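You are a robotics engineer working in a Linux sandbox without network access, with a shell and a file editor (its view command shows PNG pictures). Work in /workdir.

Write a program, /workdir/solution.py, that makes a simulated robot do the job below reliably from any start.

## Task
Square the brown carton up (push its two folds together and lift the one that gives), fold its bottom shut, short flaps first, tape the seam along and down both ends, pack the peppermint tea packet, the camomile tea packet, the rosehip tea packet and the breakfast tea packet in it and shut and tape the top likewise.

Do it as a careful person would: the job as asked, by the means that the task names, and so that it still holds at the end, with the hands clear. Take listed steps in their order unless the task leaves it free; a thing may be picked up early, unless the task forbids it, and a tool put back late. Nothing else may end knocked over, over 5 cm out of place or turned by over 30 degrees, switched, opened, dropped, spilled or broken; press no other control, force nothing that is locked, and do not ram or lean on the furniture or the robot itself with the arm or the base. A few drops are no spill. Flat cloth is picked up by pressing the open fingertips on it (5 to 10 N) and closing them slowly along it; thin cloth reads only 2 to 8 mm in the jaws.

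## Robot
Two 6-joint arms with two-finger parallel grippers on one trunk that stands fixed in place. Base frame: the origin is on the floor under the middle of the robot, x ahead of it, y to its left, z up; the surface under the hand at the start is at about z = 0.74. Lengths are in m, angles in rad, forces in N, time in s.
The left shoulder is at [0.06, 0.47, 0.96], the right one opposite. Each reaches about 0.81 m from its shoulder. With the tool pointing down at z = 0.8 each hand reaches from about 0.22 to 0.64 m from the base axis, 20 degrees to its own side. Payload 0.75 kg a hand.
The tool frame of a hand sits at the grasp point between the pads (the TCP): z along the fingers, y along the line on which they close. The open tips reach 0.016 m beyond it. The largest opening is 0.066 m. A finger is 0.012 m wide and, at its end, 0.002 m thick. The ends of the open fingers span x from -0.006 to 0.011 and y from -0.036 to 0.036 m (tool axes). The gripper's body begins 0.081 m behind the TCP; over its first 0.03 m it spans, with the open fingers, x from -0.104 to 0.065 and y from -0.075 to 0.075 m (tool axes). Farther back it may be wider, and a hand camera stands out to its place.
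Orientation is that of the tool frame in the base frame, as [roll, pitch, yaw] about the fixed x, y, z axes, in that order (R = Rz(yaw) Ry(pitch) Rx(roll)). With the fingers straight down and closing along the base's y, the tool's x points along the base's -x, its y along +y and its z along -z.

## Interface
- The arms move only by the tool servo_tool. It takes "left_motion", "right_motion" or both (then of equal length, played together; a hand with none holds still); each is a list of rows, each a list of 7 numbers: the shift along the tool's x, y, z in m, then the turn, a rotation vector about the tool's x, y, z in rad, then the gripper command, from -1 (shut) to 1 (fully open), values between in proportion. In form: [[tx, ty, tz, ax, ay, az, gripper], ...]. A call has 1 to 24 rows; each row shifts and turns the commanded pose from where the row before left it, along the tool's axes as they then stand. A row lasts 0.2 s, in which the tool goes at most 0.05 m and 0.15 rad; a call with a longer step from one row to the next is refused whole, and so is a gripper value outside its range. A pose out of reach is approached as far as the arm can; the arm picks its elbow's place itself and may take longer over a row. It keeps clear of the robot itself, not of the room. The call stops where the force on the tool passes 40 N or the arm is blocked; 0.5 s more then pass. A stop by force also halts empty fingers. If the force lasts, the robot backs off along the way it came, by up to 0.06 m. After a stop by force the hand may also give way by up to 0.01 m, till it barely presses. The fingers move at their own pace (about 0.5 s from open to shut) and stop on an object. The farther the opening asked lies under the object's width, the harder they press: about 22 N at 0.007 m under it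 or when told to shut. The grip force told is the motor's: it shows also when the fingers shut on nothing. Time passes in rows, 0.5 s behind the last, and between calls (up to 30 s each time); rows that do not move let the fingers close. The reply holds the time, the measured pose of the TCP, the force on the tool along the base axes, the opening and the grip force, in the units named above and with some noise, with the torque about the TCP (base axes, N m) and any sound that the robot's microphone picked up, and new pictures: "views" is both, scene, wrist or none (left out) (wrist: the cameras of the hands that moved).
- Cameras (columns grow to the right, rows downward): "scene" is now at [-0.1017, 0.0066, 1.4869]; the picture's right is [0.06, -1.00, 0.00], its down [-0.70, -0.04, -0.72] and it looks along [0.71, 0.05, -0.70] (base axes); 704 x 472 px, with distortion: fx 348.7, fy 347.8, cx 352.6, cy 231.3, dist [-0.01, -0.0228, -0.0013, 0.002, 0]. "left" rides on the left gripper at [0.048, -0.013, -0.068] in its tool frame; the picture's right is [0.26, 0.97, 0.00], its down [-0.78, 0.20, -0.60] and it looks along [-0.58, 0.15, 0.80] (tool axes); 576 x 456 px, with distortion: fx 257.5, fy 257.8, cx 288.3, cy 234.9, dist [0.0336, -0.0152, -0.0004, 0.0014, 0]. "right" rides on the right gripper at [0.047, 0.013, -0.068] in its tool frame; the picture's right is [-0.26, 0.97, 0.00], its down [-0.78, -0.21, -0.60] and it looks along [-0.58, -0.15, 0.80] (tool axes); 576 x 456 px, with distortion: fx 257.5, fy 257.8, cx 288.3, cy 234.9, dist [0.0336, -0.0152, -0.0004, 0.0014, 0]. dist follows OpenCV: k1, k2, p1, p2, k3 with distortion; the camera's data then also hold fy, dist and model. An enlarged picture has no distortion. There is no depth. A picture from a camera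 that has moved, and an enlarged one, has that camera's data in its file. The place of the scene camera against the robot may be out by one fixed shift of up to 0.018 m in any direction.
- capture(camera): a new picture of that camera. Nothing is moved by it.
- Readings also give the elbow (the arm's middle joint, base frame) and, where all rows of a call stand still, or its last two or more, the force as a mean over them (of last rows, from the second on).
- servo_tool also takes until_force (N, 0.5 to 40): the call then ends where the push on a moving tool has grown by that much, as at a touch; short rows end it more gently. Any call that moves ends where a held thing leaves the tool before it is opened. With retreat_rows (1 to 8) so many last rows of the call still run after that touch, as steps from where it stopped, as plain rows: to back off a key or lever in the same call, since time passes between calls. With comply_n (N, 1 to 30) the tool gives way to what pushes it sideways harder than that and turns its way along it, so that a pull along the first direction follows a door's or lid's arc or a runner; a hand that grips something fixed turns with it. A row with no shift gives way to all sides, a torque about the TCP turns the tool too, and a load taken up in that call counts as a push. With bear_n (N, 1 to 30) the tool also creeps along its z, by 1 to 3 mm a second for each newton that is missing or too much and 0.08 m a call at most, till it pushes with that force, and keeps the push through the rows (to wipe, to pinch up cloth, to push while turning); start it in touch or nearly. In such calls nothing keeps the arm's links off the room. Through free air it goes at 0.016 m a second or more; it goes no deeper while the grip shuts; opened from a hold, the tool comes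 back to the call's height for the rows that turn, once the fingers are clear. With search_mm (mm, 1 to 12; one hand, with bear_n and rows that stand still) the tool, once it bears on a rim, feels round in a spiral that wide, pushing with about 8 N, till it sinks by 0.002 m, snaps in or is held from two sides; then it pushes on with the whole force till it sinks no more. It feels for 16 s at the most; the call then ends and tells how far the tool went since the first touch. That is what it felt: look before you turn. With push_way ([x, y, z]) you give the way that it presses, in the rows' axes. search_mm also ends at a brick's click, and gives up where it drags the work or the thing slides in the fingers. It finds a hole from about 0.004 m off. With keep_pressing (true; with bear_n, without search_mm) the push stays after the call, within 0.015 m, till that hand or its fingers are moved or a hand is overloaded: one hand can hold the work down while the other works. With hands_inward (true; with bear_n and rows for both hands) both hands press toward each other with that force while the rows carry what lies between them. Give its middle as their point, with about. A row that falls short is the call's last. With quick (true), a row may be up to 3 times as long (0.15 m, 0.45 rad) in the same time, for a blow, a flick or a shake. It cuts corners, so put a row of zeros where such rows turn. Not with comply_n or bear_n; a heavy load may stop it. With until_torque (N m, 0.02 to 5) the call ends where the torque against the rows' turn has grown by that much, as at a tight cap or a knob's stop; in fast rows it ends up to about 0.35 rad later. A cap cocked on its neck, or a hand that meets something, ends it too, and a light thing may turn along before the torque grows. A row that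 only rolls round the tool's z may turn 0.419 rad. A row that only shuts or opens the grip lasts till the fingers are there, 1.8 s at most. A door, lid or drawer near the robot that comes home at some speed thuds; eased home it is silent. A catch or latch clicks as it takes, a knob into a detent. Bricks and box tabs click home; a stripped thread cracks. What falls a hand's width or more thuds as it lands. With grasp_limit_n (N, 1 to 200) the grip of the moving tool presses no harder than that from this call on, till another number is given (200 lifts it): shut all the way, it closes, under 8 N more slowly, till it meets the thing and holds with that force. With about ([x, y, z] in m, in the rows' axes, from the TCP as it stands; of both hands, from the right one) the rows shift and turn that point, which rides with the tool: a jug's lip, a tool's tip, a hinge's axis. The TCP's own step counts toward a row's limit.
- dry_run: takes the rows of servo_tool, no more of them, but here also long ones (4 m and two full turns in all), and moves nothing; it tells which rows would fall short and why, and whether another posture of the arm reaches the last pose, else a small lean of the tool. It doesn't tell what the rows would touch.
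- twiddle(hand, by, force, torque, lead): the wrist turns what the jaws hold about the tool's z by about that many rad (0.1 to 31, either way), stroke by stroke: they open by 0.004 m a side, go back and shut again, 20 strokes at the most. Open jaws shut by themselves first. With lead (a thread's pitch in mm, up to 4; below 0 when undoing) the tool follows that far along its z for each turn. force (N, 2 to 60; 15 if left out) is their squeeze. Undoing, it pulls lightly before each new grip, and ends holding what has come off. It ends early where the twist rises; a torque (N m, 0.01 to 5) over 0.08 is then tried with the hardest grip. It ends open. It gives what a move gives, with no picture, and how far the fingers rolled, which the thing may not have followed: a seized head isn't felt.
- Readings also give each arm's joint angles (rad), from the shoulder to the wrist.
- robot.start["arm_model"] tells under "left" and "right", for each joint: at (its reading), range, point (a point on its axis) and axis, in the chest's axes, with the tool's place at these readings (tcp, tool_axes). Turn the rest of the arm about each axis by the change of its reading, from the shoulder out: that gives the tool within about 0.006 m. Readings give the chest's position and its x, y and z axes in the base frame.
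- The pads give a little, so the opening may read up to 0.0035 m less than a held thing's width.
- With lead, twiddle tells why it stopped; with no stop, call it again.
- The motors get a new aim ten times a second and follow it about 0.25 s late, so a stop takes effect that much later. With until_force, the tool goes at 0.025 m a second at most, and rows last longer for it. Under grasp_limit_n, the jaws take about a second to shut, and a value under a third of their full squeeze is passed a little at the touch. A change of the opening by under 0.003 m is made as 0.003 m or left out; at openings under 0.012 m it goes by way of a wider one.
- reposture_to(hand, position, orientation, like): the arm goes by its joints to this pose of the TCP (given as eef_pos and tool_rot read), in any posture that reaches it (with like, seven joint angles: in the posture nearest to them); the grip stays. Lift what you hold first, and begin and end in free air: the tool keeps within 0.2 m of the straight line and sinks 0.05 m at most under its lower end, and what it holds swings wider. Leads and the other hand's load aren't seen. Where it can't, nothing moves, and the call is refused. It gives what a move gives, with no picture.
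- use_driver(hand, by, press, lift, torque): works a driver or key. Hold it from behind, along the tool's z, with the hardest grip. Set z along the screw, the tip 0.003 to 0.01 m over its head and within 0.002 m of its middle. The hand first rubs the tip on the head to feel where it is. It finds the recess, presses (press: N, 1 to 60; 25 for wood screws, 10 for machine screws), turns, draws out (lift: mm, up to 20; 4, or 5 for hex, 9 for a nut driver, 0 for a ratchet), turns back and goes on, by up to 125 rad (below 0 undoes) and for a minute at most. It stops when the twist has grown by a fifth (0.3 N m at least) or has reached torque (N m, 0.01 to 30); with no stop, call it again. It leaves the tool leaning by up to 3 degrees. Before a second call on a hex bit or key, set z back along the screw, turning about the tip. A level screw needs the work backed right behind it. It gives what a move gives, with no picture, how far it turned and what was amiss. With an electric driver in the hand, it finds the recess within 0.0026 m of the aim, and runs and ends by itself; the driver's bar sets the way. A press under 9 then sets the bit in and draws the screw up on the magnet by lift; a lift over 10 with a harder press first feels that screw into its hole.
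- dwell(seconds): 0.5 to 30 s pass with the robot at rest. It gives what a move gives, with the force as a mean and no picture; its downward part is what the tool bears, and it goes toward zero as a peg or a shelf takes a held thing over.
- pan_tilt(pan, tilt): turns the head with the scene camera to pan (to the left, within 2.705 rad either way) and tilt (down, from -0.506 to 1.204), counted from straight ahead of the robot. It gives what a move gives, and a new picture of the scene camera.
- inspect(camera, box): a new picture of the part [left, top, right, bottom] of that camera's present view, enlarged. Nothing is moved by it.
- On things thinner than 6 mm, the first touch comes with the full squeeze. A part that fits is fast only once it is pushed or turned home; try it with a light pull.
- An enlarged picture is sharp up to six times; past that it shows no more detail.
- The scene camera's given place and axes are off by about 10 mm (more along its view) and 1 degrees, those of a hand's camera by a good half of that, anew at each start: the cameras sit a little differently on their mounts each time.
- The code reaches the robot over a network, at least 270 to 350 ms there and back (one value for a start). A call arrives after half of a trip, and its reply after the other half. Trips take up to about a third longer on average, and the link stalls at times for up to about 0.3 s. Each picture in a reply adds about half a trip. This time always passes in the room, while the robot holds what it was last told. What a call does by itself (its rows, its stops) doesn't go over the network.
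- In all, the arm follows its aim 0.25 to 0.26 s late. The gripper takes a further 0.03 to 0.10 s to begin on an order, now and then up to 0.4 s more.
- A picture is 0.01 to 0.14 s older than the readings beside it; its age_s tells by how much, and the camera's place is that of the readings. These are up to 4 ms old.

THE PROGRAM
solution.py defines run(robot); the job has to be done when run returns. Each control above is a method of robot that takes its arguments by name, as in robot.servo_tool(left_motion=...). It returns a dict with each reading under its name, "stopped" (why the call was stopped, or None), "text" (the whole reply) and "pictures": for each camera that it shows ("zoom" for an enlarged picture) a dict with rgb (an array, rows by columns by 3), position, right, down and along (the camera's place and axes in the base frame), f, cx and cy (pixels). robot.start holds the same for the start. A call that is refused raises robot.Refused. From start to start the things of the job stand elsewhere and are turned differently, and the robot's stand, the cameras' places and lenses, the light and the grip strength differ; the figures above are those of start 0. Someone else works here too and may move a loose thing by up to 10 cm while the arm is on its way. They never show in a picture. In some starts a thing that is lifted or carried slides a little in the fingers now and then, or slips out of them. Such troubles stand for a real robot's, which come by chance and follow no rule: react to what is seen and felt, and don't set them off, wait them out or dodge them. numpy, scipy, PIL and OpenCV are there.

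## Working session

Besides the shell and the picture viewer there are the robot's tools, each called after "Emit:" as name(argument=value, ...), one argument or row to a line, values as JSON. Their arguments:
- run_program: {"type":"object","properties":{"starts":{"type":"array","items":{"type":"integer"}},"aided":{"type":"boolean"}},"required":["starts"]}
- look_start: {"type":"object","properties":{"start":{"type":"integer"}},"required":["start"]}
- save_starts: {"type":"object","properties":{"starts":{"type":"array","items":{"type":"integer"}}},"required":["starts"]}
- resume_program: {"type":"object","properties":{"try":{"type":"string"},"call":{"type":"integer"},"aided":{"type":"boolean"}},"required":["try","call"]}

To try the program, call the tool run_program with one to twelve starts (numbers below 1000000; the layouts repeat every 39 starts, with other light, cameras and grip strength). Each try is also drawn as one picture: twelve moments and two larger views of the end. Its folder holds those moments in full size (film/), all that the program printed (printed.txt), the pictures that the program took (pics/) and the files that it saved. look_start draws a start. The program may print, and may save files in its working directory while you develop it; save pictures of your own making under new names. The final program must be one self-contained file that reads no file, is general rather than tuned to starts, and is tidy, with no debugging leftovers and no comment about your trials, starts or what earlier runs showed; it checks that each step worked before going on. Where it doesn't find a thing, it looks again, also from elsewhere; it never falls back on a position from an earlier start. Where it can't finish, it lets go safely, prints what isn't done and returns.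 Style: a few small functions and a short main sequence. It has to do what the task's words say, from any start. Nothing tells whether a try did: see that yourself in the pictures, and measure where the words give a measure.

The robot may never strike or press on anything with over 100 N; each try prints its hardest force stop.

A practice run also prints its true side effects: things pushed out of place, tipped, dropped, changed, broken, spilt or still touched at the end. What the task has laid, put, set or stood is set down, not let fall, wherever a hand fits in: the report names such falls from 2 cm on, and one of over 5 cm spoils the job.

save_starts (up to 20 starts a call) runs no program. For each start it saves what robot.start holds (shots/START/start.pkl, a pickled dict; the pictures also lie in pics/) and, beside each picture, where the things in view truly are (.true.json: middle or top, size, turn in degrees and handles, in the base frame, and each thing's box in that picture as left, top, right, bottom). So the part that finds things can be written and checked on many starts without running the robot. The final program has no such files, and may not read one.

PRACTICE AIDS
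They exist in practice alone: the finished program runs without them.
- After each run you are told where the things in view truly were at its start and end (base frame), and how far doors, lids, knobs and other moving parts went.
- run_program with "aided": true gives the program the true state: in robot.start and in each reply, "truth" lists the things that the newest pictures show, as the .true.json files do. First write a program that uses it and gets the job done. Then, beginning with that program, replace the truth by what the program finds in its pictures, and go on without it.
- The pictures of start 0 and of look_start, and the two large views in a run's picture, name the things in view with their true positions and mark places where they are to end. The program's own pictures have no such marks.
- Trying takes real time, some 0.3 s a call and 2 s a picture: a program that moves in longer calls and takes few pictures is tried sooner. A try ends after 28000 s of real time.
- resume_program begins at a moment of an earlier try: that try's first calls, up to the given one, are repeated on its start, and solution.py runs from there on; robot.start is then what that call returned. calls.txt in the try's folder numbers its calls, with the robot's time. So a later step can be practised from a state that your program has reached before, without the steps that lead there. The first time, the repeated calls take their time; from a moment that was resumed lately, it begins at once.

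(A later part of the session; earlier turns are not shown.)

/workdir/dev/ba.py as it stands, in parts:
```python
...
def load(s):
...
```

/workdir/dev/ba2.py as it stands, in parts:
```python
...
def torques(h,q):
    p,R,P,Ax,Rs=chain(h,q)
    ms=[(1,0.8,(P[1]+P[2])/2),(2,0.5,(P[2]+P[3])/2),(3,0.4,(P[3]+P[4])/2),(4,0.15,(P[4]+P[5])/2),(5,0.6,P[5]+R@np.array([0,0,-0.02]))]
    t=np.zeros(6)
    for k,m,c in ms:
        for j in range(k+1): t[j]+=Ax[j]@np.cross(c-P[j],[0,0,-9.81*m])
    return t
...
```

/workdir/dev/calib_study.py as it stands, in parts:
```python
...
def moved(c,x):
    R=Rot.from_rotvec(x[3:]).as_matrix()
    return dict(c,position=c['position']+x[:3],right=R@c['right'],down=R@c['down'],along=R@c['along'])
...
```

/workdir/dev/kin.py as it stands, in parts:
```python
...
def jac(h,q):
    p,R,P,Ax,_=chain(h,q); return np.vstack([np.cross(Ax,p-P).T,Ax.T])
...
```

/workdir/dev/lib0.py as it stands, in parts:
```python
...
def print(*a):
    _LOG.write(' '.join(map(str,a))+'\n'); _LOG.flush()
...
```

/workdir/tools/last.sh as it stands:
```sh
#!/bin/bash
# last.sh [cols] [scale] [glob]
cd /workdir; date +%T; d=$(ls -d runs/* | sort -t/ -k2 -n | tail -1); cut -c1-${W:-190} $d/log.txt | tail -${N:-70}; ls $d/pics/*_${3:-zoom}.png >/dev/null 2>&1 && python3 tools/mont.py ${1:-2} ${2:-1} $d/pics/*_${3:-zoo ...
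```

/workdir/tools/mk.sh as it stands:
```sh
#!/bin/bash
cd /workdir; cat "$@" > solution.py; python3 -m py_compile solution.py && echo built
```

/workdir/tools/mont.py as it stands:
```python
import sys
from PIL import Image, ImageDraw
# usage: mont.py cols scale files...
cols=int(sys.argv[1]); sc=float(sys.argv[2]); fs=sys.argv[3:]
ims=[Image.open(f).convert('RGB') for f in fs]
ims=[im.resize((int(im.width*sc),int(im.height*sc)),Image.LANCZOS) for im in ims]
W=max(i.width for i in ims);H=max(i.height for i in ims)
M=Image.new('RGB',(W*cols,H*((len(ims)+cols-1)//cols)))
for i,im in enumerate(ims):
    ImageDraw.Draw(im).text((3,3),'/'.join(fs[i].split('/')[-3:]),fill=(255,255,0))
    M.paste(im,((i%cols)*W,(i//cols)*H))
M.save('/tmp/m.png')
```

```bash
cd /workdir
cat > dev/fr.py <<'EOF'
from ba2 import *
L=[d for s in (28,5,16) for d in load(s)['data'][2:]]
dq=np.array([d['q']-d['qc'] for d in L]); tau=np.array([torques(d['h'],d['q']) for d in L]); dr=np.array([d['dir'] for d in L])
for j in range(6):
    for s in range(3):
      for h in range(2):
        k=np.arange(len(L)); k=k[(k//50==s)&(k%2==h)]
        Am=np.c_[tau[k,j],dr[k,j],np.ones(len(k))]; c=np.linalg.lstsq(Am,dq[k,j],rcond=1e-3)[0]
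        print(j,s,h,np.degrees(c),'res',np.degrees(np.std(dq[k,j]-Am@c)).round(2),'tau',tau[k,j].mean().round(2),tau[k,j].std().round(2))
EOF
cd dev; python3 fr.py; cat ../runs/008_start28/log.txt | cut -c1-220 | head -30; cat e4.py
```

```text
0 0 0 [ 0.   -0.28 -0.02] res 0.07 tau 0.0 0.0
0 0 1 [ 0.   -0.25  0.03] res 0.1 tau 0.0 0.0
0 1 0 [ 0.   -0.35 -0.02] res 0.08 tau 0.0 0.0
0 1 1 [ 0.   -0.22  0.05] res 0.12 tau 0.0 0.0
0 2 0 [ 0.   -0.25 -0.  ] res 0.06 tau 0.0 0.0
0 2 1 [ 0.   -0.27 -0.  ] res 0.11 tau 0.0 0.0
1 0 0 [ 0.16 -0.64 -0.08] res 0.14 tau 5.69 1.38
1 0 1 [ 0.15 -0.56  0.03] res 0.15 tau 5.21 1.55
1 1 0 [ 0.04 -0.47  0.59] res 0.26 tau 5.68 1.37
1 1 1 [ 0.17 -0.55 -0.04] res 0.18 tau 5.21 1.55
1 2 0 [ 0.11 -0.53  0.17] res 0.26 tau 5.68 1.38
1 2 1 [ 0.12 -0.56  0.15] res 0.13 tau 5.21 1.55
2 0 0 [ 0.07 -0.44  0.26] res 0.12 tau 3.2 0.28
2 0 1 [ 0.16 -0.5  -0.02] res 0.15 tau 3.14 0.31
2 1 0 [ 0.17 -0.54  0.01] res 0.15 tau 3.2 0.28
2 1 1 [ 0.07 -0.47  0.2 ] res 0.13 tau 3.14 0.31
2 2 0 [ 0.12 -0.49  0.15] res 0.13 tau 3.2 0.28
2 2 1 [ 0.41 -0.45 -0.8 ] res 0.14 tau 3.14 0.31
3 0 0 [ 0.68 -0.21 -0.  ] res 0.18 tau 0.0 0.21
3 0 1 [1.52 0.01 0.04] res 0.17 tau -0.01 0.21
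3 1 0 [ 0.49 -0.21 -0.11] res 0.27 tau 0.0 0.21
3 1 1 [ 1.5  -0.06 -0.03] res 0.19 tau -0.01 0.21
3 2 0 [ 1.05 -0.02 -0.02] res 0.22 tau 0.0 0.21
3 2 1 [ 1.24 -0.17  0.05] res 0.2 tau -0.01 0.21
4 0 0 [ 0.5  -0.15  0.02] res 0.13 tau -0.03 0.13
4 0 1 [ 0.55 -0.08  0.05] res 0.15 tau -0.03 0.14
4 1 0 [ 0.25 -0.09 -0.08] res 0.17 tau -0.03 0.13
4 1 1 [ 0.55 -0.09  0.07] res 0.14 tau -0.03 0.14
4 2 0 [ 0.23 -0.13 -0.02] res 0.14 tau -0.03 0.13
4 2 1 [-0.08 -0.15 -0.04] res 0.13 tau -0.03 0.14
5 0 0 [ 0.   -0.37 -0.03] res 0.28 tau -0.0 0.0
5 0 1 [ 0.   -0.5  -0.05] res 0.24 tau -0.0 0.0
5 1 0 [ 0.   -0.41  0.07] res 0.35 tau 0.0 0.0
5 1 1 [ 0.   -0.48  0.02] res 0.28 tau -0.0 0.0
5 2 0 [ 0.   -0.48  0.04] res 0.25 tau 0.0 0.0
5 2 1 [-0.   -0.38 -0.07] res 0.19 tau 0.0 0.0
   >> ["stopped in row 5 (left hand): the force on the tool changed by as much as was asked; the commanded pose now lies on the row's line, as far along as th"]
[4] touch wall 2.0 [0.438, -0.094, 0.742] -89.0 0 | l tip=[438.   38.7 747.8] F=[-1.0, 0.1, 0.1]
   >> ["stopped in row 5 (right hand): the force on the tool changed by as much as was asked; the commanded pose now lies on the row's line, as far along as t"]
[6] touch wall 2.0 [0.438, -0.094, 0.742] -89.0 0 | r tip=[ 439.  -363.5  753.2] F=[-1.4, -0.3, 1.6]
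{'name': 'red tape gun', 'centre': [0.576, -0.466, 0.769], 'size': [0.307, 0.125, 0.058], 'yaw': 10.0, 'tilt': 0, 'foot_top_z': [0.74, 0.798], 'handles': [[0.487, -0.499, 0.769]]}
[8] dz 0.012 wall 2.0 [0.438, -0.094, 0.742] -89.0 0 | l tip=[437.8  38.7 747.9] F=[-1.3, 0.4, 0.7] | r tip=[ 437.8 -363.5  759.9] F=[2.0, -0.6, -4.8]
[9] d 0.02 wall 2.0 [0.439, -0.092, 0.742] -89.0 0 | l tip=[440.4  21.5 750.3] F=[-4.9, 5.0, 2.5] | r tip=[ 438.2 -344.9  760.5] F=[1.7, -0.8, -2.7]
[10] d 0.03 wall 2.0 [0.444, -0.094, 0.742] -90.0 0 | l tip=[446.6  19.2 750.3] F=[-6.5, 11.6, 6.1] | r tip=[ 441.4 -346.7  760. ] F=[1.7, -7.0, -0.4]
[11] d 0.04 wall 2.0 [0.451, -0.095, 0.742] -90.0 0 | l tip=[454.2  17.6 750.2] F=[-6.9, 15.6, 8.6] | r tip=[ 445.  -348.3  759.8] F=[2.7, -12.3, 0.5]
[12] d 0.05 wall 2.0 [0.458, -0.097, 0.742] -91.0 0 | l tip=[463.   16.2 750.3] F=[-9.3, 22.2, 12.2] | r tip=[ 448.  -349.8  759.6] F=[-1.2, -19.4, 2.9]
[13] d 0.06 wall 2.0 [0.466, -0.099, 0.742] -92.0 0 | l tip=[472.5  14.7 750.2] F=[-10.1, 25.4, 13.1] | r tip=[ 451.2 -351.4  759.4] F=[-2.8, -23.8, 4.5]
[15] dz 0.009 wall 2.0 [0.453, -0.092, 0.742] -91.0 0 | l tip=[441.2  36.9 747.8] F=[6.0, -4.8, -1.1] | r tip=[ 435.5 -361.   757. ] F=[-1.0, -0.3, -2.7]
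[16] d 0.02 wall 2.0 [0.453, -0.092, 0.742] -91.0 0 | l tip=[441.5  22.2 750.5] F=[-4.0, 4.6, 1.8] | r tip=[ 437.  -344.8  757.4] F=[3.9, -0.9, -3.9]
[17] d 0.03 wall 2.0 [0.458, -0.094, 0.742] -91.0 0 | l tip=[447.4  18.9 750.2] F=[-5.2, 10.3, 6.3] | r tip=[ 440.4 -345.6  756.1] F=[2.7, -6.1, -4.0]
[18] d 0.04 wall 2.0 [0.464, -0.097, 0.742] -92.0 0 | l tip=[454.5  16.9 750.2] F=[-8.1, 16.5, 9.3] | r tip=[ 443.6 -348.   754.9] F=[3.0, -13.5, -3.2]
[19] d 0.05 wall 2.0 [0.471, -0.098, 0.742] -93.0 0 | l tip=[462.3  16.  750.5] F=[-9.4, 20.6, 10.3] | r tip=[ 446.6 -349.3  754.6] F=[0.1, -18.0, -0.2]
[20] d 0.06 wall 2.0 [0.479, -0.1, 0.742] -94.0 0 | l tip=[473.   14.6 750.6] F=[-8.8, 26.4, 13.5] | r tip=[ 450.5 -350.7  754.3] F=[0.0, -23.6, 0.4]
[22] dz 0.006 wall 2.0 [0.464, -0.092, 0.742] -93.0 0 | l tip=[439.   36.2 747.9] F=[5.9, -4.3, -0.6] | r tip=[ 436.9 -361.8  756.5] F=[-1.1, -0.3, -1.6]
[23] d 0.02 wall 2.0 [0.464, -0.092, 0.742] -92.0 0 | l tip=[441.2  23.2 751.1] F=[-5.3, 5.6, 2.8] | r tip=[ 437.5 -344.2  756.7] F=[2.5, -0.6, -2.4]
[24] d 0.03 wall 2.0 [0.468, -0.095, 0.742] -92.0 0 | l tip=[446.3  19.5 750.3] F=[-6.4, 9.8, 5.0] | r tip=[ 441.5 -344.9  755.6] F=[2.6, -6.4, -2.3]
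[25] d 0.04 wall 2.0 [0.474, -0.097, 0.742] -93.0 0 | l tip=[454.1  17.8 750.2] F=[-8.5, 17.8, 9.3] | r tip=[ 443.5 -346.7  754.6] F=[-0.4, -12.2, 0.8]
[26] d 0.05 wall 2.0 [0.481, -0.099, 0.742] -94.0 0 | l tip=[462.9  16.9 750.3] F=[-9.3, 21.7, 12.2] | r tip=[ 446.8 -348.3  754.1] F=[-0.8, -17.3, 3.7]
[27] d 0.06 wall 2.0 [0.49, -0.101, 0.742] -95.0 0 | l tip=[473.7  15.7 750.3] F=[-10.6, 27.1, 14.9] | r tip=[ 450.3 -349.6  754.1] F=[-3.9, -22.5, 6.3]
def run(robot):
    b=Bot(robot)
    c=b.T['brown carton']; o=A(*c['centre'][:2],0.74); u=rot(Z,c['yaw'])@X; v=np.cross(Z,u)
    zl=lean(u,40); zr=lean(-u,40)
    RL=frame(zl,Y); RR=frame(zr,Y)
    b.move(left=(tip(o-u*0.135+Z*0.06,RL),RL,-1),right=(tip(o+u*0.28+Z*0.06,RR),RR,-1))
    b.call('pan_tilt',pan=-0.2,tilt=0.85)
    for h,R,d in (('left',RL,-0.13),('right',RR,0.275)):
        b.move(**{h:(tip(o+u*d+Z*0.015,R),R)},step=0.02,hold=1)
        b.move(**{h:(tip(o+u*d-Z*0.025,R),R)},step=0.003,until_force=4); brief(b,'touch',h)
    b.call('capture',camera='right'); print(b.T.get('red tape gun'))
    pl=b.cmd['left'][0]; pr=b.cmd['right'][0]
    b.k['pl']=pl; b.k['pr']=pr
    for dz in (0.012,0.009,0.006):
        b.move(left=(pl,),right=[(pr,),(pr+Z*dz,)],hold=1); brief(b,f'dz {dz}','left','right')
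        for d in (0.02,0.03,0.04,0.05,0.06):
            b.move(left=(pl+u*d,),right=(pr+Z*dz-u*d,),step=0.005,hold=2,views='wrist' if d==0.03 else 'none'); brief(b,f'd {d}','left','right')
        b.zoom(o+u*0.075,0.3)
        if wall(b)>5: break
```

```bash
cd /workdir && cat > dev/fr2.py <<'EOF'
from ba2 import *
L=[d for s in (28,5,16) for d in load(s)['data'][2:]]
dq=np.array([d['q']-d['qc'] for d in L]); tau=np.array([torques(d['h'],d['q']) for d in L]); dr=np.array([d['dir'] for d in L])
JF=np.array([jac(d['h'],d['q']).T@np.r_[d['r'][d['h']+'_contact_force'],d['r'][d['h']+'_moment']] for d in L])
for j in range(6):
    for s in range(3):
      for h in range(2):
        k=np.arange(len(L)); k=k[(k//50==s)&(k%2==h)]
        Am=np.c_[dq[k,j],tau[k,j],np.ones(len(k))]; c=np.linalg.lstsq(Am,JF[k,j],rcond=1e-6)[0]
        print(j,s,h,c,'res',np.std(JF[k,j]-Am@c).round(3),'JF',JF[k,j].mean().round(2),JF[k,j].std().round(2))
EOF
cd dev; python3 fr2.py; python3 - <<'EOF'
import pickle
s=pickle.load(open('/workdir/shots/28/start.pkl','rb'))
print(s.keys()); print(s['text'][:1500]); print({k:v for k,v in s['pictures']['left'].items() if k!='rgb'})
EOF
```

```text
0 0 0 [11.46  0.    0.09] res 0.466 JF 0.09 0.47
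0 0 1 [38.26  0.   -0.07] res 0.495 JF -0.07 0.53
0 1 0 [34.41  0.    0.06] res 0.645 JF 0.06 0.68
0 1 1 [56.95  0.   -0.06] res 0.475 JF -0.03 0.54
0 2 0 [24.67  0.    0.06] res 0.627 JF 0.07 0.64
0 2 1 [28.95  0.    0.  ] res 0.48 JF -0.02 0.5
1 0 0 [19.48  0.11 -0.75] res 0.297 JF 0.2 0.35
1 0 1 [15.02  0.17 -0.82] res 0.481 JF 0.29 0.57
1 1 0 [11.03  0.09 -0.44] res 0.462 JF 0.21 0.48
1 1 1 [24.98  0.14 -0.89] res 0.529 JF 0.21 0.62
1 2 0 [10.17  0.13 -0.68] res 0.419 JF 0.19 0.45
1 2 1 [27.17  0.1  -0.75] res 0.581 JF 0.14 0.65
2 0 0 [155.39   0.13  -1.65] res 0.381 JF 0.03 1.33
2 0 1 [171.13  -0.52   0.51] res 0.487 JF 0.3 1.62
2 1 0 [163.42  -0.39  -0.3 ] res 0.478 JF 0.02 1.68
2 1 1 [181.6   -0.38  -0.06] res 0.687 JF 0.05 1.67
2 2 0 [173.38  -0.17  -0.92] res 0.396 JF 0.12 1.61
2 2 1 [177.54  -1.42   3.04] res 0.44 JF 0.06 1.52
3 0 0 [-9.48  0.91 -0.06] res 0.146 JF -0.05 0.21
3 0 1 [-5.83  0.63 -0.02] res 0.275 JF -0.03 0.29
3 1 0 [-1.93  0.79 -0.08] res 0.194 JF -0.07 0.25
3 1 1 [-9.13  0.57 -0.04] res 0.253 JF -0.04 0.26
3 2 0 [-3.94  0.76 -0.07] res 0.16 JF -0.06 0.22
3 2 1 [ 5.31  0.1  -0.03] res 0.242 JF -0.03 0.25
4 0 0 [-133.22    0.28   -0.01] res 0.773 JF 0.02 0.92
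4 0 1 [-145.83    1.79    0.28] res 0.831 JF 0.14 0.94
4 1 0 [-127.85   -1.47   -0.23] res 0.981 JF 0.02 1.12
4 1 1 [-30.41   0.24   0.08] res 0.956 JF 0.05 0.96
4 2 0 [-185.97   -0.24   -0.03] res 0.837 JF 0.11 1.07
4 2 1 [-156.51    0.59   -0.01] res 0.722 JF 0.06 0.9
5 0 0 [7.89 0.   0.01] res 0.041 JF 0.0 0.08
5 0 1 [9.07 0.   0.01] res 0.045 JF 0.0 0.1
5 1 0 [ 6.05 -0.   -0.01] res 0.046 JF -0.0 0.07
5 1 1 [ 8.77  0.   -0.  ] res 0.056 JF -0.01 0.1
5 2 0 [ 8.93  0.   -0.  ] res 0.037 JF -0.0 0.09
5 2 1 [9.15 0.   0.01] res 0.054 JF -0.0 0.09
dict_keys(['stopped', 'text', 't', 'left_eef_pos', 'left_tool_rot', 'left_contact_force', 'left_moment', 'left_width', 'left_gripper_force', 'left_joint angles', 'left_elbow', 'right_eef_pos', 'right_tool_rot', 'right_contact_force', 'right_moment', 'right_width', 'right_gripper_force', 'right_joint angles', 'right_elbow', 'chest position', 'chest axes', 'head pan, tilt', 'pictures', 'arm_model'])
t: 0.0
left_eef_pos: [0.3667, 0.2866, 1.0407]
left_tool_rot: [3.131, -0.016, 3.14]
left_contact_force: [-0.1, 0.1, -0.5]
left_moment: [0.0, 0.0, -0.03]
left_width: 0.0659
left_gripper_force: 0.0
left_joint angles: [0.539, 0.007, 0.0, 1.627, 0.0, 1.527, 0.536]
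left_elbow: [0.1132, 0.4379, 1.2601]
right_eef_pos: [0.337, -0.1029, 1.0283]
right_tool_rot: [-3.124, -0.014, -3.134]
right_contact_force: [0.0, 0.1, 0.0]
right_moment: [0.01, 0.01, -0.02]
right_width: 0.0659
right_gripper_force: 0.1
right_joint angles: [0.925, 0.374, 0.0, 1.164, 0.002, 1.628, 0.916]
right_elbow: [0.1591, -0.3381, 1.218]
chest position: [-0.0001, 0.0, 0.9599]
chest axes: [[1.0, 0.0, 0.0], [0.0, 1.0, 0.0], [0.0, 0.0, 1.0]]
head pan, tilt: [-0.119, 0.831]
{'position': array([0.3199, 0.2732, 1.1091]), 'right': array([-0.2528,  0.9674,  0.013 ]), 'down': array([0.786 , 0.1975, 0.5858]), 'along': array([ 0.5641,  0.1584, -0.8104]), 'f': 257.5, 'cx': 288.3, 'cy': 234.9, 'fy': 257.8, 'dist': array([ 0.0336, -0.0152, -0.0004,  0.0014,  0.    ]), 'model': 'radial', 'age_s': 0.039}
```

```bash
cd /workdir
ls shots/0 shots/0/pics; python3 - <<'EOF'
import json,numpy as np,cv2,glob
from collections import Counter
cnt=Counter()
S=230
tiles=[]
for s in range(39):
    T={}
    for f in glob.glob(f'/workdir/shots/{s}/pics/*.true.json'):
        d=json.load(open(f)); d=d if isinstance(d,list) else d.get('things',d)
        for t in d: T[t['name']]=t
    im=np.full((int(0.75*S),int(1.35*S),3),255,np.uint8)
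    P=lambda x,y:(int((0.55-y)*S),int((0.85-x)*S))
    def box(c,sx,sy,yaw,col,off=0):
        a=np.radians(yaw); u=np.array([np.cos(a),np.sin(a)]); v=np.array([-u[1],u[0]]); c=np.array(c[:2])+u*off
        cv2.polylines(im,[np.array([P(*(c+i*u*sx/2+j*v*sy/2)) for i,j in((1,1),(1,-1),(-1,-1),(-1,1))])],True,col,1,cv2.LINE_AA)
    for x in (0.2,0.4,0.6): cv2.line(im,P(x,1),P(x,-1),(225,225,225))
    for y in (-.6,-.4,-.2,0,.2,.4): cv2.line(im,P(0,y),P(1,y),(225,225,225) if y else (150,150,150))
    for n,t in T.items():
        cnt[n]+=1
        if n=='brown carton': box(t['centre'],.37,.245,t['yaw'],(30,80,140),.075)
        elif n.startswith('brown carton ') and 'leaflet' not in n and 'card' not in n: continue
        elif 'centre' in t and 'size' in t: box(t['centre'],*t['size'][:2],t.get('yaw',0),(0,0,255) if 'gun' in n else (0,150,0) if 'packet' in n else (200,0,200))
    cv2.putText(im,str(s),(3,14),0,0.5,(0,0,0)); im[-1]=0; im[:,-1]=0
    tiles.append(im)
tiles+=[np.zeros_like(im)]
cv2.imwrite('/tmp/m.png',np.vstack([np.hstack(tiles[i:i+5]) for i in range(0,40,5)]))
print(cnt)
EOF
```

```text
shots/0:
pics
start.pkl

shots/0/pics:
000_left.json
000_left.png
000_left.true.json
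000_right.json
000_right.png
000_right.true.json
000_scene.json
000_scene.png
000_scene.true.json
Counter({'peppermint tea packet': 39, 'brown carton inside': 39, 'camomile tea packet': 39, 'rosehip tea packet': 39, 'breakfast tea packet': 39, 'brown carton left wall': 39, 'brown carton back bottom flap': 39, 'brown carton left top flap': 39, 'brown carton back wall': 39, 'brown carton front top flap': 39, 'brown carton left bottom flap': 38, 'brown carton front bottom flap': 38, 'brown carton back top flap': 36, 'brown carton': 34, 'leaflet': 17, 'red tape gun': 10, 'brown carton right top flap': 1, 'brown carton right bottom flap': 1})
```

View /tmp/m.png

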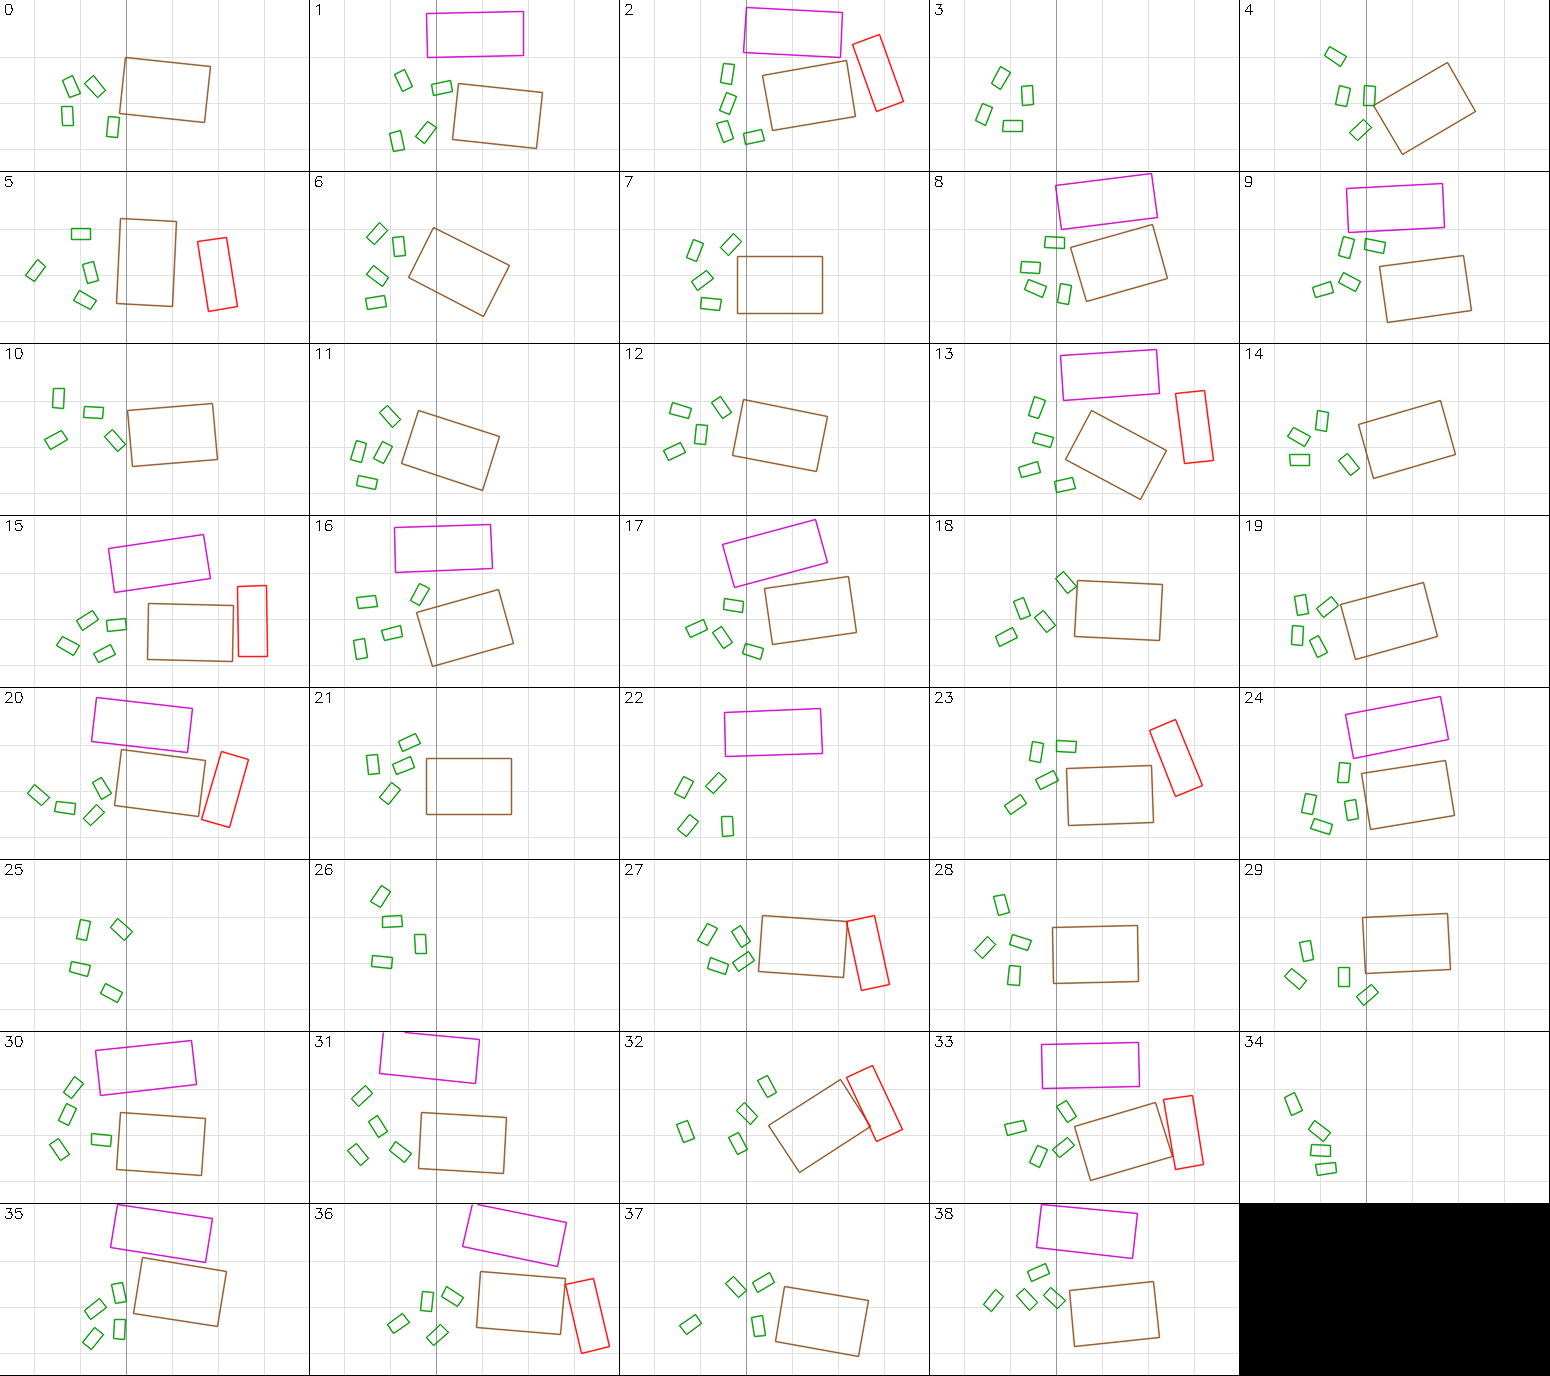

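```bash
cd /workdir && mkdir -p src && cat > src/a_base.py <<'EOF'
"""Squares up a flat carton, shuts and tapes its bottom, packs four tea packets, shuts and tapes its top."""
from collections import namedtuple

import cv2
import numpy as np
from scipy.optimize import least_squares
from scipy.spatial.transform import Rotation

X, Y, Z = np.eye(3)
TABLE = 0.74


class Trouble(Exception):
    """A step did not work."""


# ---------------------------------------------------------------- poses (4 x 4 matrices)

def unit(v):
    return np.asarray(v, float) / np.linalg.norm(v)


def pose(place=(0, 0, 0), axes=np.eye(3)):
    T = np.eye(4)
    T[:3, :3], T[:3, 3] = axes, place
    return T


def shift(x=0.0, y=0.0, z=0.0):
    return pose((x, y, z))


def turn(axis, degrees):
    return pose(axes=Rotation.from_rotvec(unit(axis) * np.radians(degrees)).as_matrix())


def from_six(v):
    return pose(v[:3], Rotation.from_rotvec(v[3:6]).as_matrix())


def to_six(T):
    return np.r_[T[:3, 3], Rotation.from_matrix(T[:3, :3]).as_rotvec()]


def inv(T):
    return pose(-T[:3, :3].T @ T[:3, 3], T[:3, :3].T)


def apply(T, points):
    return np.asarray(points) @ T[:3, :3].T + T[:3, 3]


def between(A, B, part):
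    return A @ from_six(to_six(inv(A) @ B) * part)


def pointing(place, along, closing):
    """Hand pose with the fingers along one direction, closing as nearly as they can along another."""
    z = unit(along)
    y = unit(closing - z * (z @ closing))
    return pose(place, np.c_[np.cross(y, z), y, z])


def lean(toward, degrees):
    """The downward direction, tilted toward a level one."""
    return unit(toward) * np.sin(np.radians(degrees)) - Z * np.cos(np.radians(degrees))


def heading(degrees):
    return turn(Z, degrees)[:3, 0]


def yaw_of(T):
    return np.degrees(np.arctan2(T[1, 0], T[0, 0]))


# ---------------------------------------------------------------- arms

LINKS = np.array([[0, 0, 0], [0.0596, 0, 0.3], [0, 0, 0.2], [0, 0, 0.1], [0, 0, 0.1048], [0, 0, 0.095]])
MASSES = np.array([0, 0.8, 0.5, 0.4, 0.55, 0.2])
LOWEST = np.array([-3.054, -1.815, 0.035, -3.054, -1.833, -3.054])
HIGHEST = np.array([3.054, 1.222, 3.107, 3.054, 2.199, 3.054])
STIFFNESS = np.array([60, 300, 250, 30, 60, 10.0])      # N m per rad
SAG = np.radians([0, 0.148, 0.15, 1.2, 0.45, 0])          # rad per N m of the arm's own weight
FRICTION = np.radians([0.25, 0.5, 0.43, 0.15, 0.1, 0.38])  # rad by which a joint trails its command
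TIPS = shift(z=0.016)
SHUT, OPEN = -1.0, 1.0

# A goal of the arm's working frame, with the gripper command and the force to be put on the world there.
Goal = namedtuple("Goal", "pose grip push", defaults=(None, (0, 0, 0)))


def spin(axis, angle):
    c, s = np.cos(angle), np.sin(angle)
    return np.array([[c, 0, s], [0, 1, 0], [-s, 0, c]] if axis == 1 else [[c, -s, 0], [s, c, 0], [0, 0, 1]])


class Arm:
    """Kinematics of one arm, the errors of its joint readings, and what it was last told."""

    def __init__(self, name, side):
        self.name, self.side = name, side
        self.shoulder = np.array([0.06, 0.47 * side, 0.96])
        self.offsets = np.zeros(6)      # true joint angles less the readings
        self.mount = None               # the camera in the tool frame
        self.frame = TIPS               # the working frame in the tool frame
        self.load = (0.0, np.zeros(3))  # weight held, and its middle in the working frame
        self.joints = self.aim = None
        self.grip, self.push, self.drift, self.trim = OPEN, np.zeros(3), np.zeros(6), np.zeros(6)

    def chain(self, q):
        place, axes, points, hinges = self.shoulder, np.eye(3), [], []
        for axis, angle, link in zip((2, 1, 1, 2, 1, 2), q, LINKS):
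            sign = 1 if axis == 1 else -self.side
            points.append(place)
            hinges.append(sign * axes[:, axis])
            axes = axes @ spin(axis, sign * angle)
            place = place + axes @ link
        return pose(place, axes), np.array(points), np.array(hinges)

    def tool(self, q):
        return self.chain(q)[0]

    def postures(self, T):
        """The joint angles, within their limits, that put the working frame at T."""
        T = T @ inv(self.frame)
        wrist = T[:3, 3] - T[:3, 2] * LINKS[4:, 2].sum() - self.shoulder
        upper, crank, fore = np.linalg.norm(LINKS[1]), np.arctan2(*LINKS[1, ::2]), LINKS[2:4, 2].sum()
        cosine = (wrist @ wrist - upper ** 2 - fore ** 2) / (2 * upper * fore)
        if abs(cosine) > 0.985:
            return []
        bend, swing = np.arccos(cosine), np.arctan2(wrist[1], wrist[0])
        lift = np.arctan2(np.hypot(*wrist[:2]), wrist[2]) - np.arctan2(fore * np.sin(bend), upper + fore * cosine)
        M = (spin(2, swing) @ spin(1, lift + bend)).T @ T[:3, :3]
        found = [np.array([-self.side * swing, lift - crank, bend + crank,
                           -self.side * np.arctan2(f * M[1, 2], f * M[0, 2]), f * np.arccos(np.clip(M[2, 2], -1, 1)),
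                           -self.side * np.arctan2(f * M[2, 1], -f * M[2, 0])]) for f in (1, -1)]
        return [q for q in found if np.all(q - self.offsets > LOWEST + 0.04) and np.all(q - self.offsets < HIGHEST - 0.04)]

    def nearest(self, T, q):
        found = self.postures(T)
        if not found:
            raise Trouble(f"the {self.name} arm does not reach {T[:3, 3].round(3)}")
        return min(found, key=lambda other: np.abs(other - q).max())

    def command(self, q, push, drift):
        """The joint command under which the soft arm rests at q."""
        T, points, hinges = self.chain(q)
        work = T @ self.frame
        middles = (points + np.r_[points[1:], [T[:3, 3]]]) / 2
        own = [hinges[j] @ np.cross(MASSES[j:] @ (middles[j:] - points[j]), -9.81 * Z) for j in range(6)]
        moments = np.cross(work[:3, 3] - points, push) + np.cross(apply(work, self.load[1]) - points, self.load[0] * Z)
        return q - self.offsets + (moments * hinges).sum(1) / STIFFNESS - SAG * own + FRICTION * drift + self.trim

    @property
    def goal(self):
        return self.tool(self.joints) @ self.frame


EOF
cat > src/b_rig.py <<'EOF'
class Rig:
    """The robot, moved in true coordinates."""

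    def __init__(self, robot):
        self.robot, self.reply = robot, robot.start
        self.left, self.right = self.arms = Arm("left", 1), Arm("right", -1)
        for arm in self.arms:
            self.adopt(arm)

    def call(self, control, **arguments):
        try:
            reply = getattr(self.robot, control)(**arguments)
        except self.robot.Refused as refusal:
            raise Trouble(f"{control} was refused: {refusal}")
        if "left_eef_pos" in reply:
            self.reply = reply
        return reply

    def readings(self, arm):
        return np.delete(self.reply[arm.name + "_joint angles"], 2)

    def where(self, arm):
        return arm.tool(self.readings(arm) + arm.offsets) @ arm.frame

    def width(self, arm):
        return self.reply[arm.name + "_width"]

    def adopt(self, arm):
        """Go on from where the arm stands."""
        arm.joints, arm.aim = self.readings(arm) + arm.offsets, arm.tool(self.readings(arm))
        arm.push, arm.trim = np.zeros(3), np.zeros(6)

    def swing(self, arm, T, like=None):
        """Go to T by the joints, through free air."""
        q = arm.nearest(T, arm.joints if like is None else like)
        arm.drift, arm.push, arm.trim = np.sign(q - arm.joints), np.zeros(3), np.zeros(6)
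        command = arm.command(q, arm.push, arm.drift)
        aim = arm.tool(command)
        reply = self.call("reposture_to", hand=arm.name, position=aim[:3, 3].tolist(), like=np.insert(command, 2, 0).tolist(),
                          orientation=Rotation.from_matrix(aim[:3, :3]).as_euler("xyz").tolist())
        arm.joints, arm.aim = q, aim
        self.check(reply)

    def check(self, reply):
        if reply["stopped"]:
            for arm in self.arms:
                self.adopt(arm)
            raise Trouble(f"a move was stopped: {reply['stopped']}")

    def go(self, arm, *goals, **options):
        return self.move({arm: goals}, **options)

    def move(self, paths, speed=0.2, rate=0.65, rest=0, views="none"):
        """Lead the working frames in straight lines through their goals, the arms keeping step."""
        samples = sample_paths(paths, speed * 0.2, rate * 0.2)
        states = {arm: joint_path(arm, goals) for arm, goals in samples.items()}
        rows = {arm: [] for arm in paths}
        for k in range(len(next(iter(samples.values())))):
            aims = {}
            for arm in paths:
                _, arm.grip, arm.push = samples[arm][k]
                arm.joints, arm.drift = states[arm][k]
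                aims[arm] = arm.tool(arm.command(arm.joints, arm.push, arm.drift))
            count = max(steps_needed(arm.aim, aims[arm], 0.049, 0.147) for arm in paths)
            for arm in paths:
                stops = [between(arm.aim, aims[arm], i / count) for i in range(count + 1)]
                rows[arm] += [[*to_six(inv(A) @ B).tolist(), float(arm.grip)] for A, B in zip(stops, stops[1:])]
                arm.aim = aims[arm]
        for arm in paths:
            rows[arm] += [[0, 0, 0, 0, 0, 0, float(arm.grip)]] * rest
        total = len(rows[arm])
        for k in range(0, total, 24):
            reply = self.call("servo_tool", views=views if k + 24 >= total else "none",
                              **{arm.name + "_motion": rows[arm][k:k + 24] for arm in paths})
            self.check(reply)
        return reply

    def settle(self, *arms):
        """Take out what the arms, in free air, still miss of their goals."""
        for arm in arms:
            miss = arm.joints - self.readings(arm) - arm.offsets
            back = (miss * arm.drift < 0) & (np.abs(miss) > 0.002)
            arm.trim, arm.drift = arm.trim + miss, np.where(back, -arm.drift, arm.drift)
        self.move({arm: [Goal(arm.goal, push=arm.push)] for arm in arms})


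def steps_needed(A, B, step, angle):
    change = to_six(inv(A) @ B)
    return max(1, int(np.ceil(max(np.linalg.norm(change[:3]) / step, np.linalg.norm(change[3:]) / angle))))


def sample_paths(paths, step, angle):
    """Cut each arm's list of goals into equally many short steps."""
    last = {arm: Goal(arm.goal, arm.grip, arm.push) for arm in paths}
    samples = {arm: [] for arm in paths}
    for goals in zip(*paths.values()):
        goals = {arm: goal if isinstance(goal, Goal) else Goal(goal) for arm, goal in zip(paths, goals)}
        count = max(max(steps_needed(last[arm].pose @ inv(arm.frame), goal.pose @ inv(arm.frame), step, angle),
                        int(np.linalg.norm(np.subtract(goal.push, last[arm].push)) / 3)) for arm, goal in goals.items())
        for arm, goal in goals.items():
            A, grip, push = last[arm]
            samples[arm] += [Goal(between(A, goal.pose, part), grip if goal.grip is None else goal.grip,
                                  push + np.subtract(goal.push, push) * part) for part in np.arange(1, count + 1) / count]
            last[arm] = samples[arm][-1]
    return samples


def joint_path(arm, goals):
    """Joint angles along the goals, each with the way that the joints last moved."""
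    q, drift, states = arm.joints, arm.drift, []
    for goal in goals:
        new = arm.nearest(goal.pose, q)
        if np.abs(new - q).max() > 0.7:
            raise Trouble(f"the {arm.name} wrist would have to flip over at {goal.pose[:3, 3].round(3)}")
        q, drift = new, np.clip(drift + (new - q) / 0.001, -1, 1)
        states.append((q, drift))
    return states


EOF
cat > dev/dbg.py <<'EOF'
# ---- development only
import pickle, os, time, builtins
_LOG=open('log.txt','a')
def print(*a):
    _LOG.write(' '.join(map(str,a))+'\n'); _LOG.flush()
np.set_printoptions(precision=3,suppress=True,linewidth=200)
A=lambda *a: np.array(a,float)
OFFS={28:([.05,.06,.13,-4.02,.9,.84],[2.14,.31,-.07,-3.04,-4.89,2.1])}
_Rig=Rig
class Rig(_Rig):
    def __init__(s,robot,resume=None):
        s.n=0; s.T={}; s.new={}; s.k={}; s.rec=[]
        _Rig.__init__(s,robot); s.note(robot.start)
        if resume:
            st=pickle.load(open(f'/workdir/runs/{resume[0]}/st{resume[1]}.pkl','rb')); s.n=resume[1]
            for arm,d in zip(s.arms,st['arms']): arm.__dict__.update(d)
            s.T={**st['T'],**s.T}
            for k,v in st['rig'].items(): setattr(s,k,v)
    def note(s,r):
        if r.get('truth'): s.new={t['name']:t for t in r['truth']}; s.T.update(s.new)
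    def mark(s,tag=''):
        skip=('robot','reply','left','right','arms','n','T','new','rec')
        pickle.dump(dict(arms=[a.__dict__ for a in s.arms],T=s.T,rig={k:v for k,v in s.__dict__.items() if k not in skip}),open(f'st{s.n}.pkl','wb'))
        pickle.dump(s.rec,open('rec.pkl','wb'))
        print(f'=== MARK {s.n} t={s.reply["t"]}',tag)
    def call(s,control,**k):
        r=_Rig.call(s,control,**k); s.n+=1; s.note(r)
        extra=[l for l in r['text'].split('\n') if l and not l.startswith(('t:','left_','right_','chest','head','left joints','right joints'))]
        if extra and control in('servo_tool','reposture_to'): print(f'   [{s.n}] >>',[e[:260] for e in extra])
        return r
    def move(s,paths,**k):
        r=_Rig.move(s,paths,**k)
        for a in paths: s.rec.append(dict(h=a.name,n=s.n,qc=a.command(a.joints,a.push,a.drift),q=s.readings(a),off=a.offsets,drift=a.drift,push=a.push,load=a.load,frame=a.frame,F=r[a.name+'_contact_force'],M=r[a.name+'_moment']))
        return r
    def show(s,tag,*arms):
        c=s.new.get('brown carton',{})
        out=[f'[{s.n}] {tag} box',c.get('centre'),c.get('yaw'),c.get('tilt'),' '.join(''.join(w[0] for w in n.split()[2:4])+f":{t['now']:.0f}" for n,t in sorted(s.new.items()) if 'now' in t)]
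        for a in arms:
            W=s.where(a); G=a.goal
            out+=[f"| {a.name[0]} {(W[:3,3]*1000).round(0)} e={((W-G)[:3,3]*1000).round(1)} r={np.degrees(to_six(W@inv(G))[3:]).round(1)} F={s.reply[a.name+'_contact_force']} w={s.width(a)*1000:.1f}"]
        print(*out)
    def zoom(s,P,half=0.22):
        c=s.k.get('scene')
        if c is None: c=s.k['scene']=dict(s.call('capture',camera='scene')['pictures']['scene'],rgb=None)
        d=np.array(P)-c['position']; z=d@c['along']; u=c['cx']+c['f']*(d@c['right'])/z; v=c['cy']+c['f']*(d@c['down'])/z
        k=half*c['f']/z; kv=k*472/704; u=np.clip(u,k,704-k); v=np.clip(v,kv,472-kv)
        return s.call('inspect',camera='scene',box=[int(u-k),int(v-kv),int(u+k),int(v+kv)])['pictures']['zoom']
EOF
cat > dev/f1.py <<'EOF'
def run(robot):
    g=Rig(robot); g.n=29; L,R=g.arms
    for a,o in zip(g.arms,OFFS[28]): a.offsets=np.radians(o); g.adopt(a); a.grip=SHUT
    g.swing(L,pointing([0.35,0.3,1.0],-Z,Y)); g.swing(R,pointing([0.35,-0.35,1.0],-Z,Y)); g.show('swing',L,R); g.mark()
    for a,P,dirs in ((R,A(0.36,-0.32,TABLE),((X,0),(Y,35),(X,35))),(L,A(0.33,0.31,TABLE),((-Y,0),(X,35),(Y,30)))):
      for d,ln in dirs:
        T=pointing(P,lean(d,ln),Y)
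        g.go(a,shift(z=0.1)@T); g.show('above',a)
        g.go(a,shift(z=0.006)@T,speed=0.1); g.show('near',a); g.settle(a); g.show('settled',a)
        for F in ((0,0,-5),(0,0,-20),(6,0,-20),(-6,0,-20),(0,6,-20),(0,-6,-20)):
            g.go(a,Goal(T,push=F),rest=2); g.show(f'F{F}',a)
        g.go(a,T,shift(z=0.1)@T); a.trim*=0
    g.mark()
EOF
tools/mk.sh src/a_base.py src/b_rig.py dev/dbg.py dev/f1.py
```

```text
built
```

Emit:
resume_program(
  try="011_start28",
  call=29,
  aided=true,
)

```text
start 28: the program crashed; ended at 106 s after 22 calls; force stops 0; side effects: none; picture: runs/014_start28/film.png
truly, at the start (base frame, m): brown carton middle [0.438, -0.094, 0.742], turned -89.0 degrees; peppermint tea packet middle [0.347, 0.184, 0.759], turned -4.0 degrees; brown carton inside top [0.396, -0.094, 0.818], turned -89.0 degrees; camomile tea packet middle [0.47, 0.312, 0.759], turned -43.0 degrees; rosehip tea packet middle [0.492, 0.157, 0.759], turned 72.0 degrees; breakfast tea packet middle [0.655, 0.24, 0.759], turned -165.0 degrees; brown carton left bottom flap middle [0.355, -0.06, 0.748], turned to 0.0 degrees (shut 90.0, open 0.0); brown carton front bottom flap middle [0.352, -0.095, 0.742], turned to 0.0 degrees (shut 90.0, open 0.0); brown carton left wall middle [0.438, -0.058, 0.748], turned to 2.0 degrees (shut 90.0, open 0.0); brown carton back bottom flap middle [0.355, -0.245, 0.751], turned to 0.0 degrees (shut 90.0, open 0.0); brown carton back wall middle [0.442, -0.243, 0.751], turned to 178.0 degrees (shut 90.0, open 0.0); brown carton left top flap middle [0.52, -0.057, 0.748], turned to 0.0 degrees (shut 90.0, open 0.0); brown carton front top flap middle [0.525, -0.092, 0.742], turned to 0.0 degrees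 (shut 90.0, open 0.0); brown carton back top flap middle [0.528, -0.242, 0.751], turned to 0.0 degrees (shut 90.0, open 0.0)
truly, at the end (base frame, m): brown carton middle [0.463, -0.1, 0.742], turned -88.0 degrees; peppermint tea packet middle [0.347, 0.184, 0.759], turned -4.0 degrees; camomile tea packet middle [0.47, 0.312, 0.759], turned -43.0 degrees; rosehip tea packet middle [0.5, 0.158, 0.759], turned 79.0 degrees; breakfast tea packet middle [0.655, 0.24, 0.759], turned -165.0 degrees; brown carton right bottom flap middle [0.384, -0.224, 0.818], turned to -0.0 degrees (shut 90.0, open 0.0); brown carton right wall middle [0.466, -0.221, 0.818], turned to 82.6 degrees (shut 90.0, open 0.0); brown carton back bottom flap middle [0.377, -0.121, 0.894], turned to 0.0 degrees (shut 90.0, open 0.0); brown carton right top flap middle [0.549, -0.219, 0.818], turned to -0.0 degrees (shut 90.0, open 0.0); brown carton back wall middle [0.463, -0.119, 0.894], turned to 97.4 degrees (shut 90.0, open 0.0); brown carton front bottom flap middle [0.377, -0.102, 0.742], turned to 0.9 degrees (shut 90.0, open 0.0); red tape gun middle [0.576, -0.466, 0.769], turned 10.0 degrees; brown carton back top flap middle [0.55, -0.117, 0.894], turned to 0.0 degrees (shut 90.0, open 0.0); brown carton left bottom flap middle [0.378, 0.0, 0.818], turned to 0.0 degrees (shut 90.0, open 0.0); brown carton left wall middle [0.46, 0.002, 0.818], turned to 82.6 degrees (shut 90.0, open 0.0); brown carton left top flap middle [0.543, 0.005, 0.818], turned to 0.0 degrees (shut 90.0, open 0.0)
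truly, parts that move: brown carton left bottom flap turns from 90 (shut) to 0 (open) degrees: 0 at the start, 0 to 0 on the way, 0 at the end; brown carton front bottom flap turns from 90 (shut) to 0 (open) degrees: 0 at the start, 0 to 0.9 on the way, 0.9 at the end; brown carton left wall turns from 90 (shut) to 0 (open) degrees: 2 at the start, 2 to 82.6 on the way, 82.6 at the end; brown carton back bottom flap turns from 90 (shut) to 0 (open) degrees: 0 at the start, 0 to 0 on the way, 0 at the end; brown carton back wall turns from 90 (shut) to 0 (open) degrees: 178 at the start, 97.4 to 178 on the way, 97.4 at the end; brown carton left top flap turns from 90 (shut) to 0 (open) degrees: 0 at the start, 0 to 0 on the way, 0 at the end; brown carton front top flap turns from 90 (shut) to 0 (open) degrees: 0 at the start, 0 to 0 on the way, 0 at the end; brown carton back top flap turns from 90 (shut) to 0 (open) degrees: 0 at the start, 0 to 0 on the way, 0 at the end
Traceback (most recent call last):
  File "solution.py", line 333, in run
    g.go(a,shift(z=0.1)@T); g.show('above',a)
    ~~~~^^^^^^^^^^^^^^^^^^
  File "solution.py", line 210, in go
    return self.move({arm: goals}, **options)
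           ~~~~~~~~~^^^^^^^^^^^^^^^^^^^^^^^^^
  File "solution.py", line 310, in move
    r=_Rig.move(s,paths,**k)
  File "solution.py", line 215, in move
    states = {arm: joint_path(arm, goals) for arm, goals in samples.items()}
                   ~~~~~~~~~~^^^^^^^^^^^^
  File "solution.py", line 273, in joint_path
    raise Trouble(f"the {arm.name} wrist would have to flip over at {goal.pose[:3, 3].round(3)}")
<run_path>.Trouble: the right wrist would have to flip over at [ 0.36 -0.32  0.84]
```

```bash
cd /workdir && N=80 tools/last.sh | sed 's/box.*| \([lr]\) /\1 /'
```

```text
02:06:11
[31] swing r [ 3
=== MARK 31 t=69.3 
[32] above r [ 360. -320.  840.] e=[ 0.3 -0.2  0.4] r=[ 0.1 -0.2  0.2] F=[1.3, -0.6, 2.1] w=0.0
[33] near r [ 361. -319.  748.] e=[0.7 1.5 1.7] r=[ 0.1 -0.1 -0. ] F=[0.9, 0.9, 1.9] w=0.0
[34] settled r [ 360. -322.  745.] e=[-0.5 -2.  -1.1] r=[-0.1  0.1  0.1] F=[1.8, 0.8, 2.2] w=0.0
[35] F(0, 0, -5) r [ 359. -323.  739.] e=[-1.2 -2.7 -0.8] r=[-0.1  0.2  0.1] F=[-1.4, -0.3, 15.8] w=
[36] F(0, 0, -20) r [ 359. -323.  740.] e=[-1.2 -2.8 -0.4] r=[-0.1  0.1  0.1] F=[-1.5, 0.4, 28.1] w=
[37] F(6, 0, -20) r [ 359. -323.  740.] e=[-1.1 -2.7 -0.4] r=[-0.1  0.   0.4] F=[-7.3, 2.1, 30.0] w=
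[38] F(-6, 0, -20) r [ 359. -324.  740.] e=[-1.4 -3.7 -0.1] r=[-0.1  0.1  0.4] F=[7.6, -0.8, 27.8] w
[39] F(0, 6, -20) r [ 359. -323.  740.] e=[-1.3 -3.3 -0.1] r=[-0.   0.1  0.4] F=[-0.5, -9.3, 29.8] w
[40] F(0, -6, -20) r [ 359. -323.  740.] e=[-1.  -2.8 -0.4] r=[-0.1  0.   0.4] F=[-1.3, 10.2, 25.6] 
[42] above r [ 361. -322.  840.] e=[ 0.5 -1.6  0.2] r=[-0.3  0.1  0.1] F=[1.5, 0.3, 2.6] w=0.0
[43] near r [ 361. -320.  747.] e=[ 1.  -0.3  1.2] r=[-0.   0.  -0.2] F=[-3.2, 0.0, 2.9] w=0.0
[44] settled r [ 363. -321.  746.] e=[ 2.8 -0.7  0.4] r=[ 0.  -0.2 -0.4] F=[-1.9, 0.1, 3.4] w=0.0
[45] F(0, 0, -5) r [ 361. -321.  740.] e=[ 0.6 -1.2  0.1] r=[ 0.2 -0.6  0.7] F=[-5.6, -3.8, 16.7] w=
[46] F(0, 0, -20) r [ 361. -322.  740.] e=[ 0.6 -1.8  0.2] r=[-0.  -0.5  0.7] F=[-4.6, -1.3, 31.6] w
[47] F(6, 0, -20) r [ 361. -322.  740.] e=[ 1.1 -1.6  0.2] r=[-0.1 -0.6  0.6] F=[-9.8, -2.9, 32.1] w
[48] F(-6, 0, -20) r [ 361. -322.  741.] e=[ 0.8 -1.8  0.6] r=[-0.  -0.6  0.7] F=[1.1, -1.5, 30.9] w
[49] F(0, 6, -20) r [ 360. -322.  740.] e=[ 0.  -1.8  0.1] r=[-0.1 -0.5  0.9] F=[-4.5, -9.4, 29.0] w
[50] F(0, -6, -20) r [ 360. -322.  740.] e=[ 0.1 -1.6 -0.1] r=[-0.3 -0.5  1. ] F=[-2.7, 7.9, 28.1] w
```

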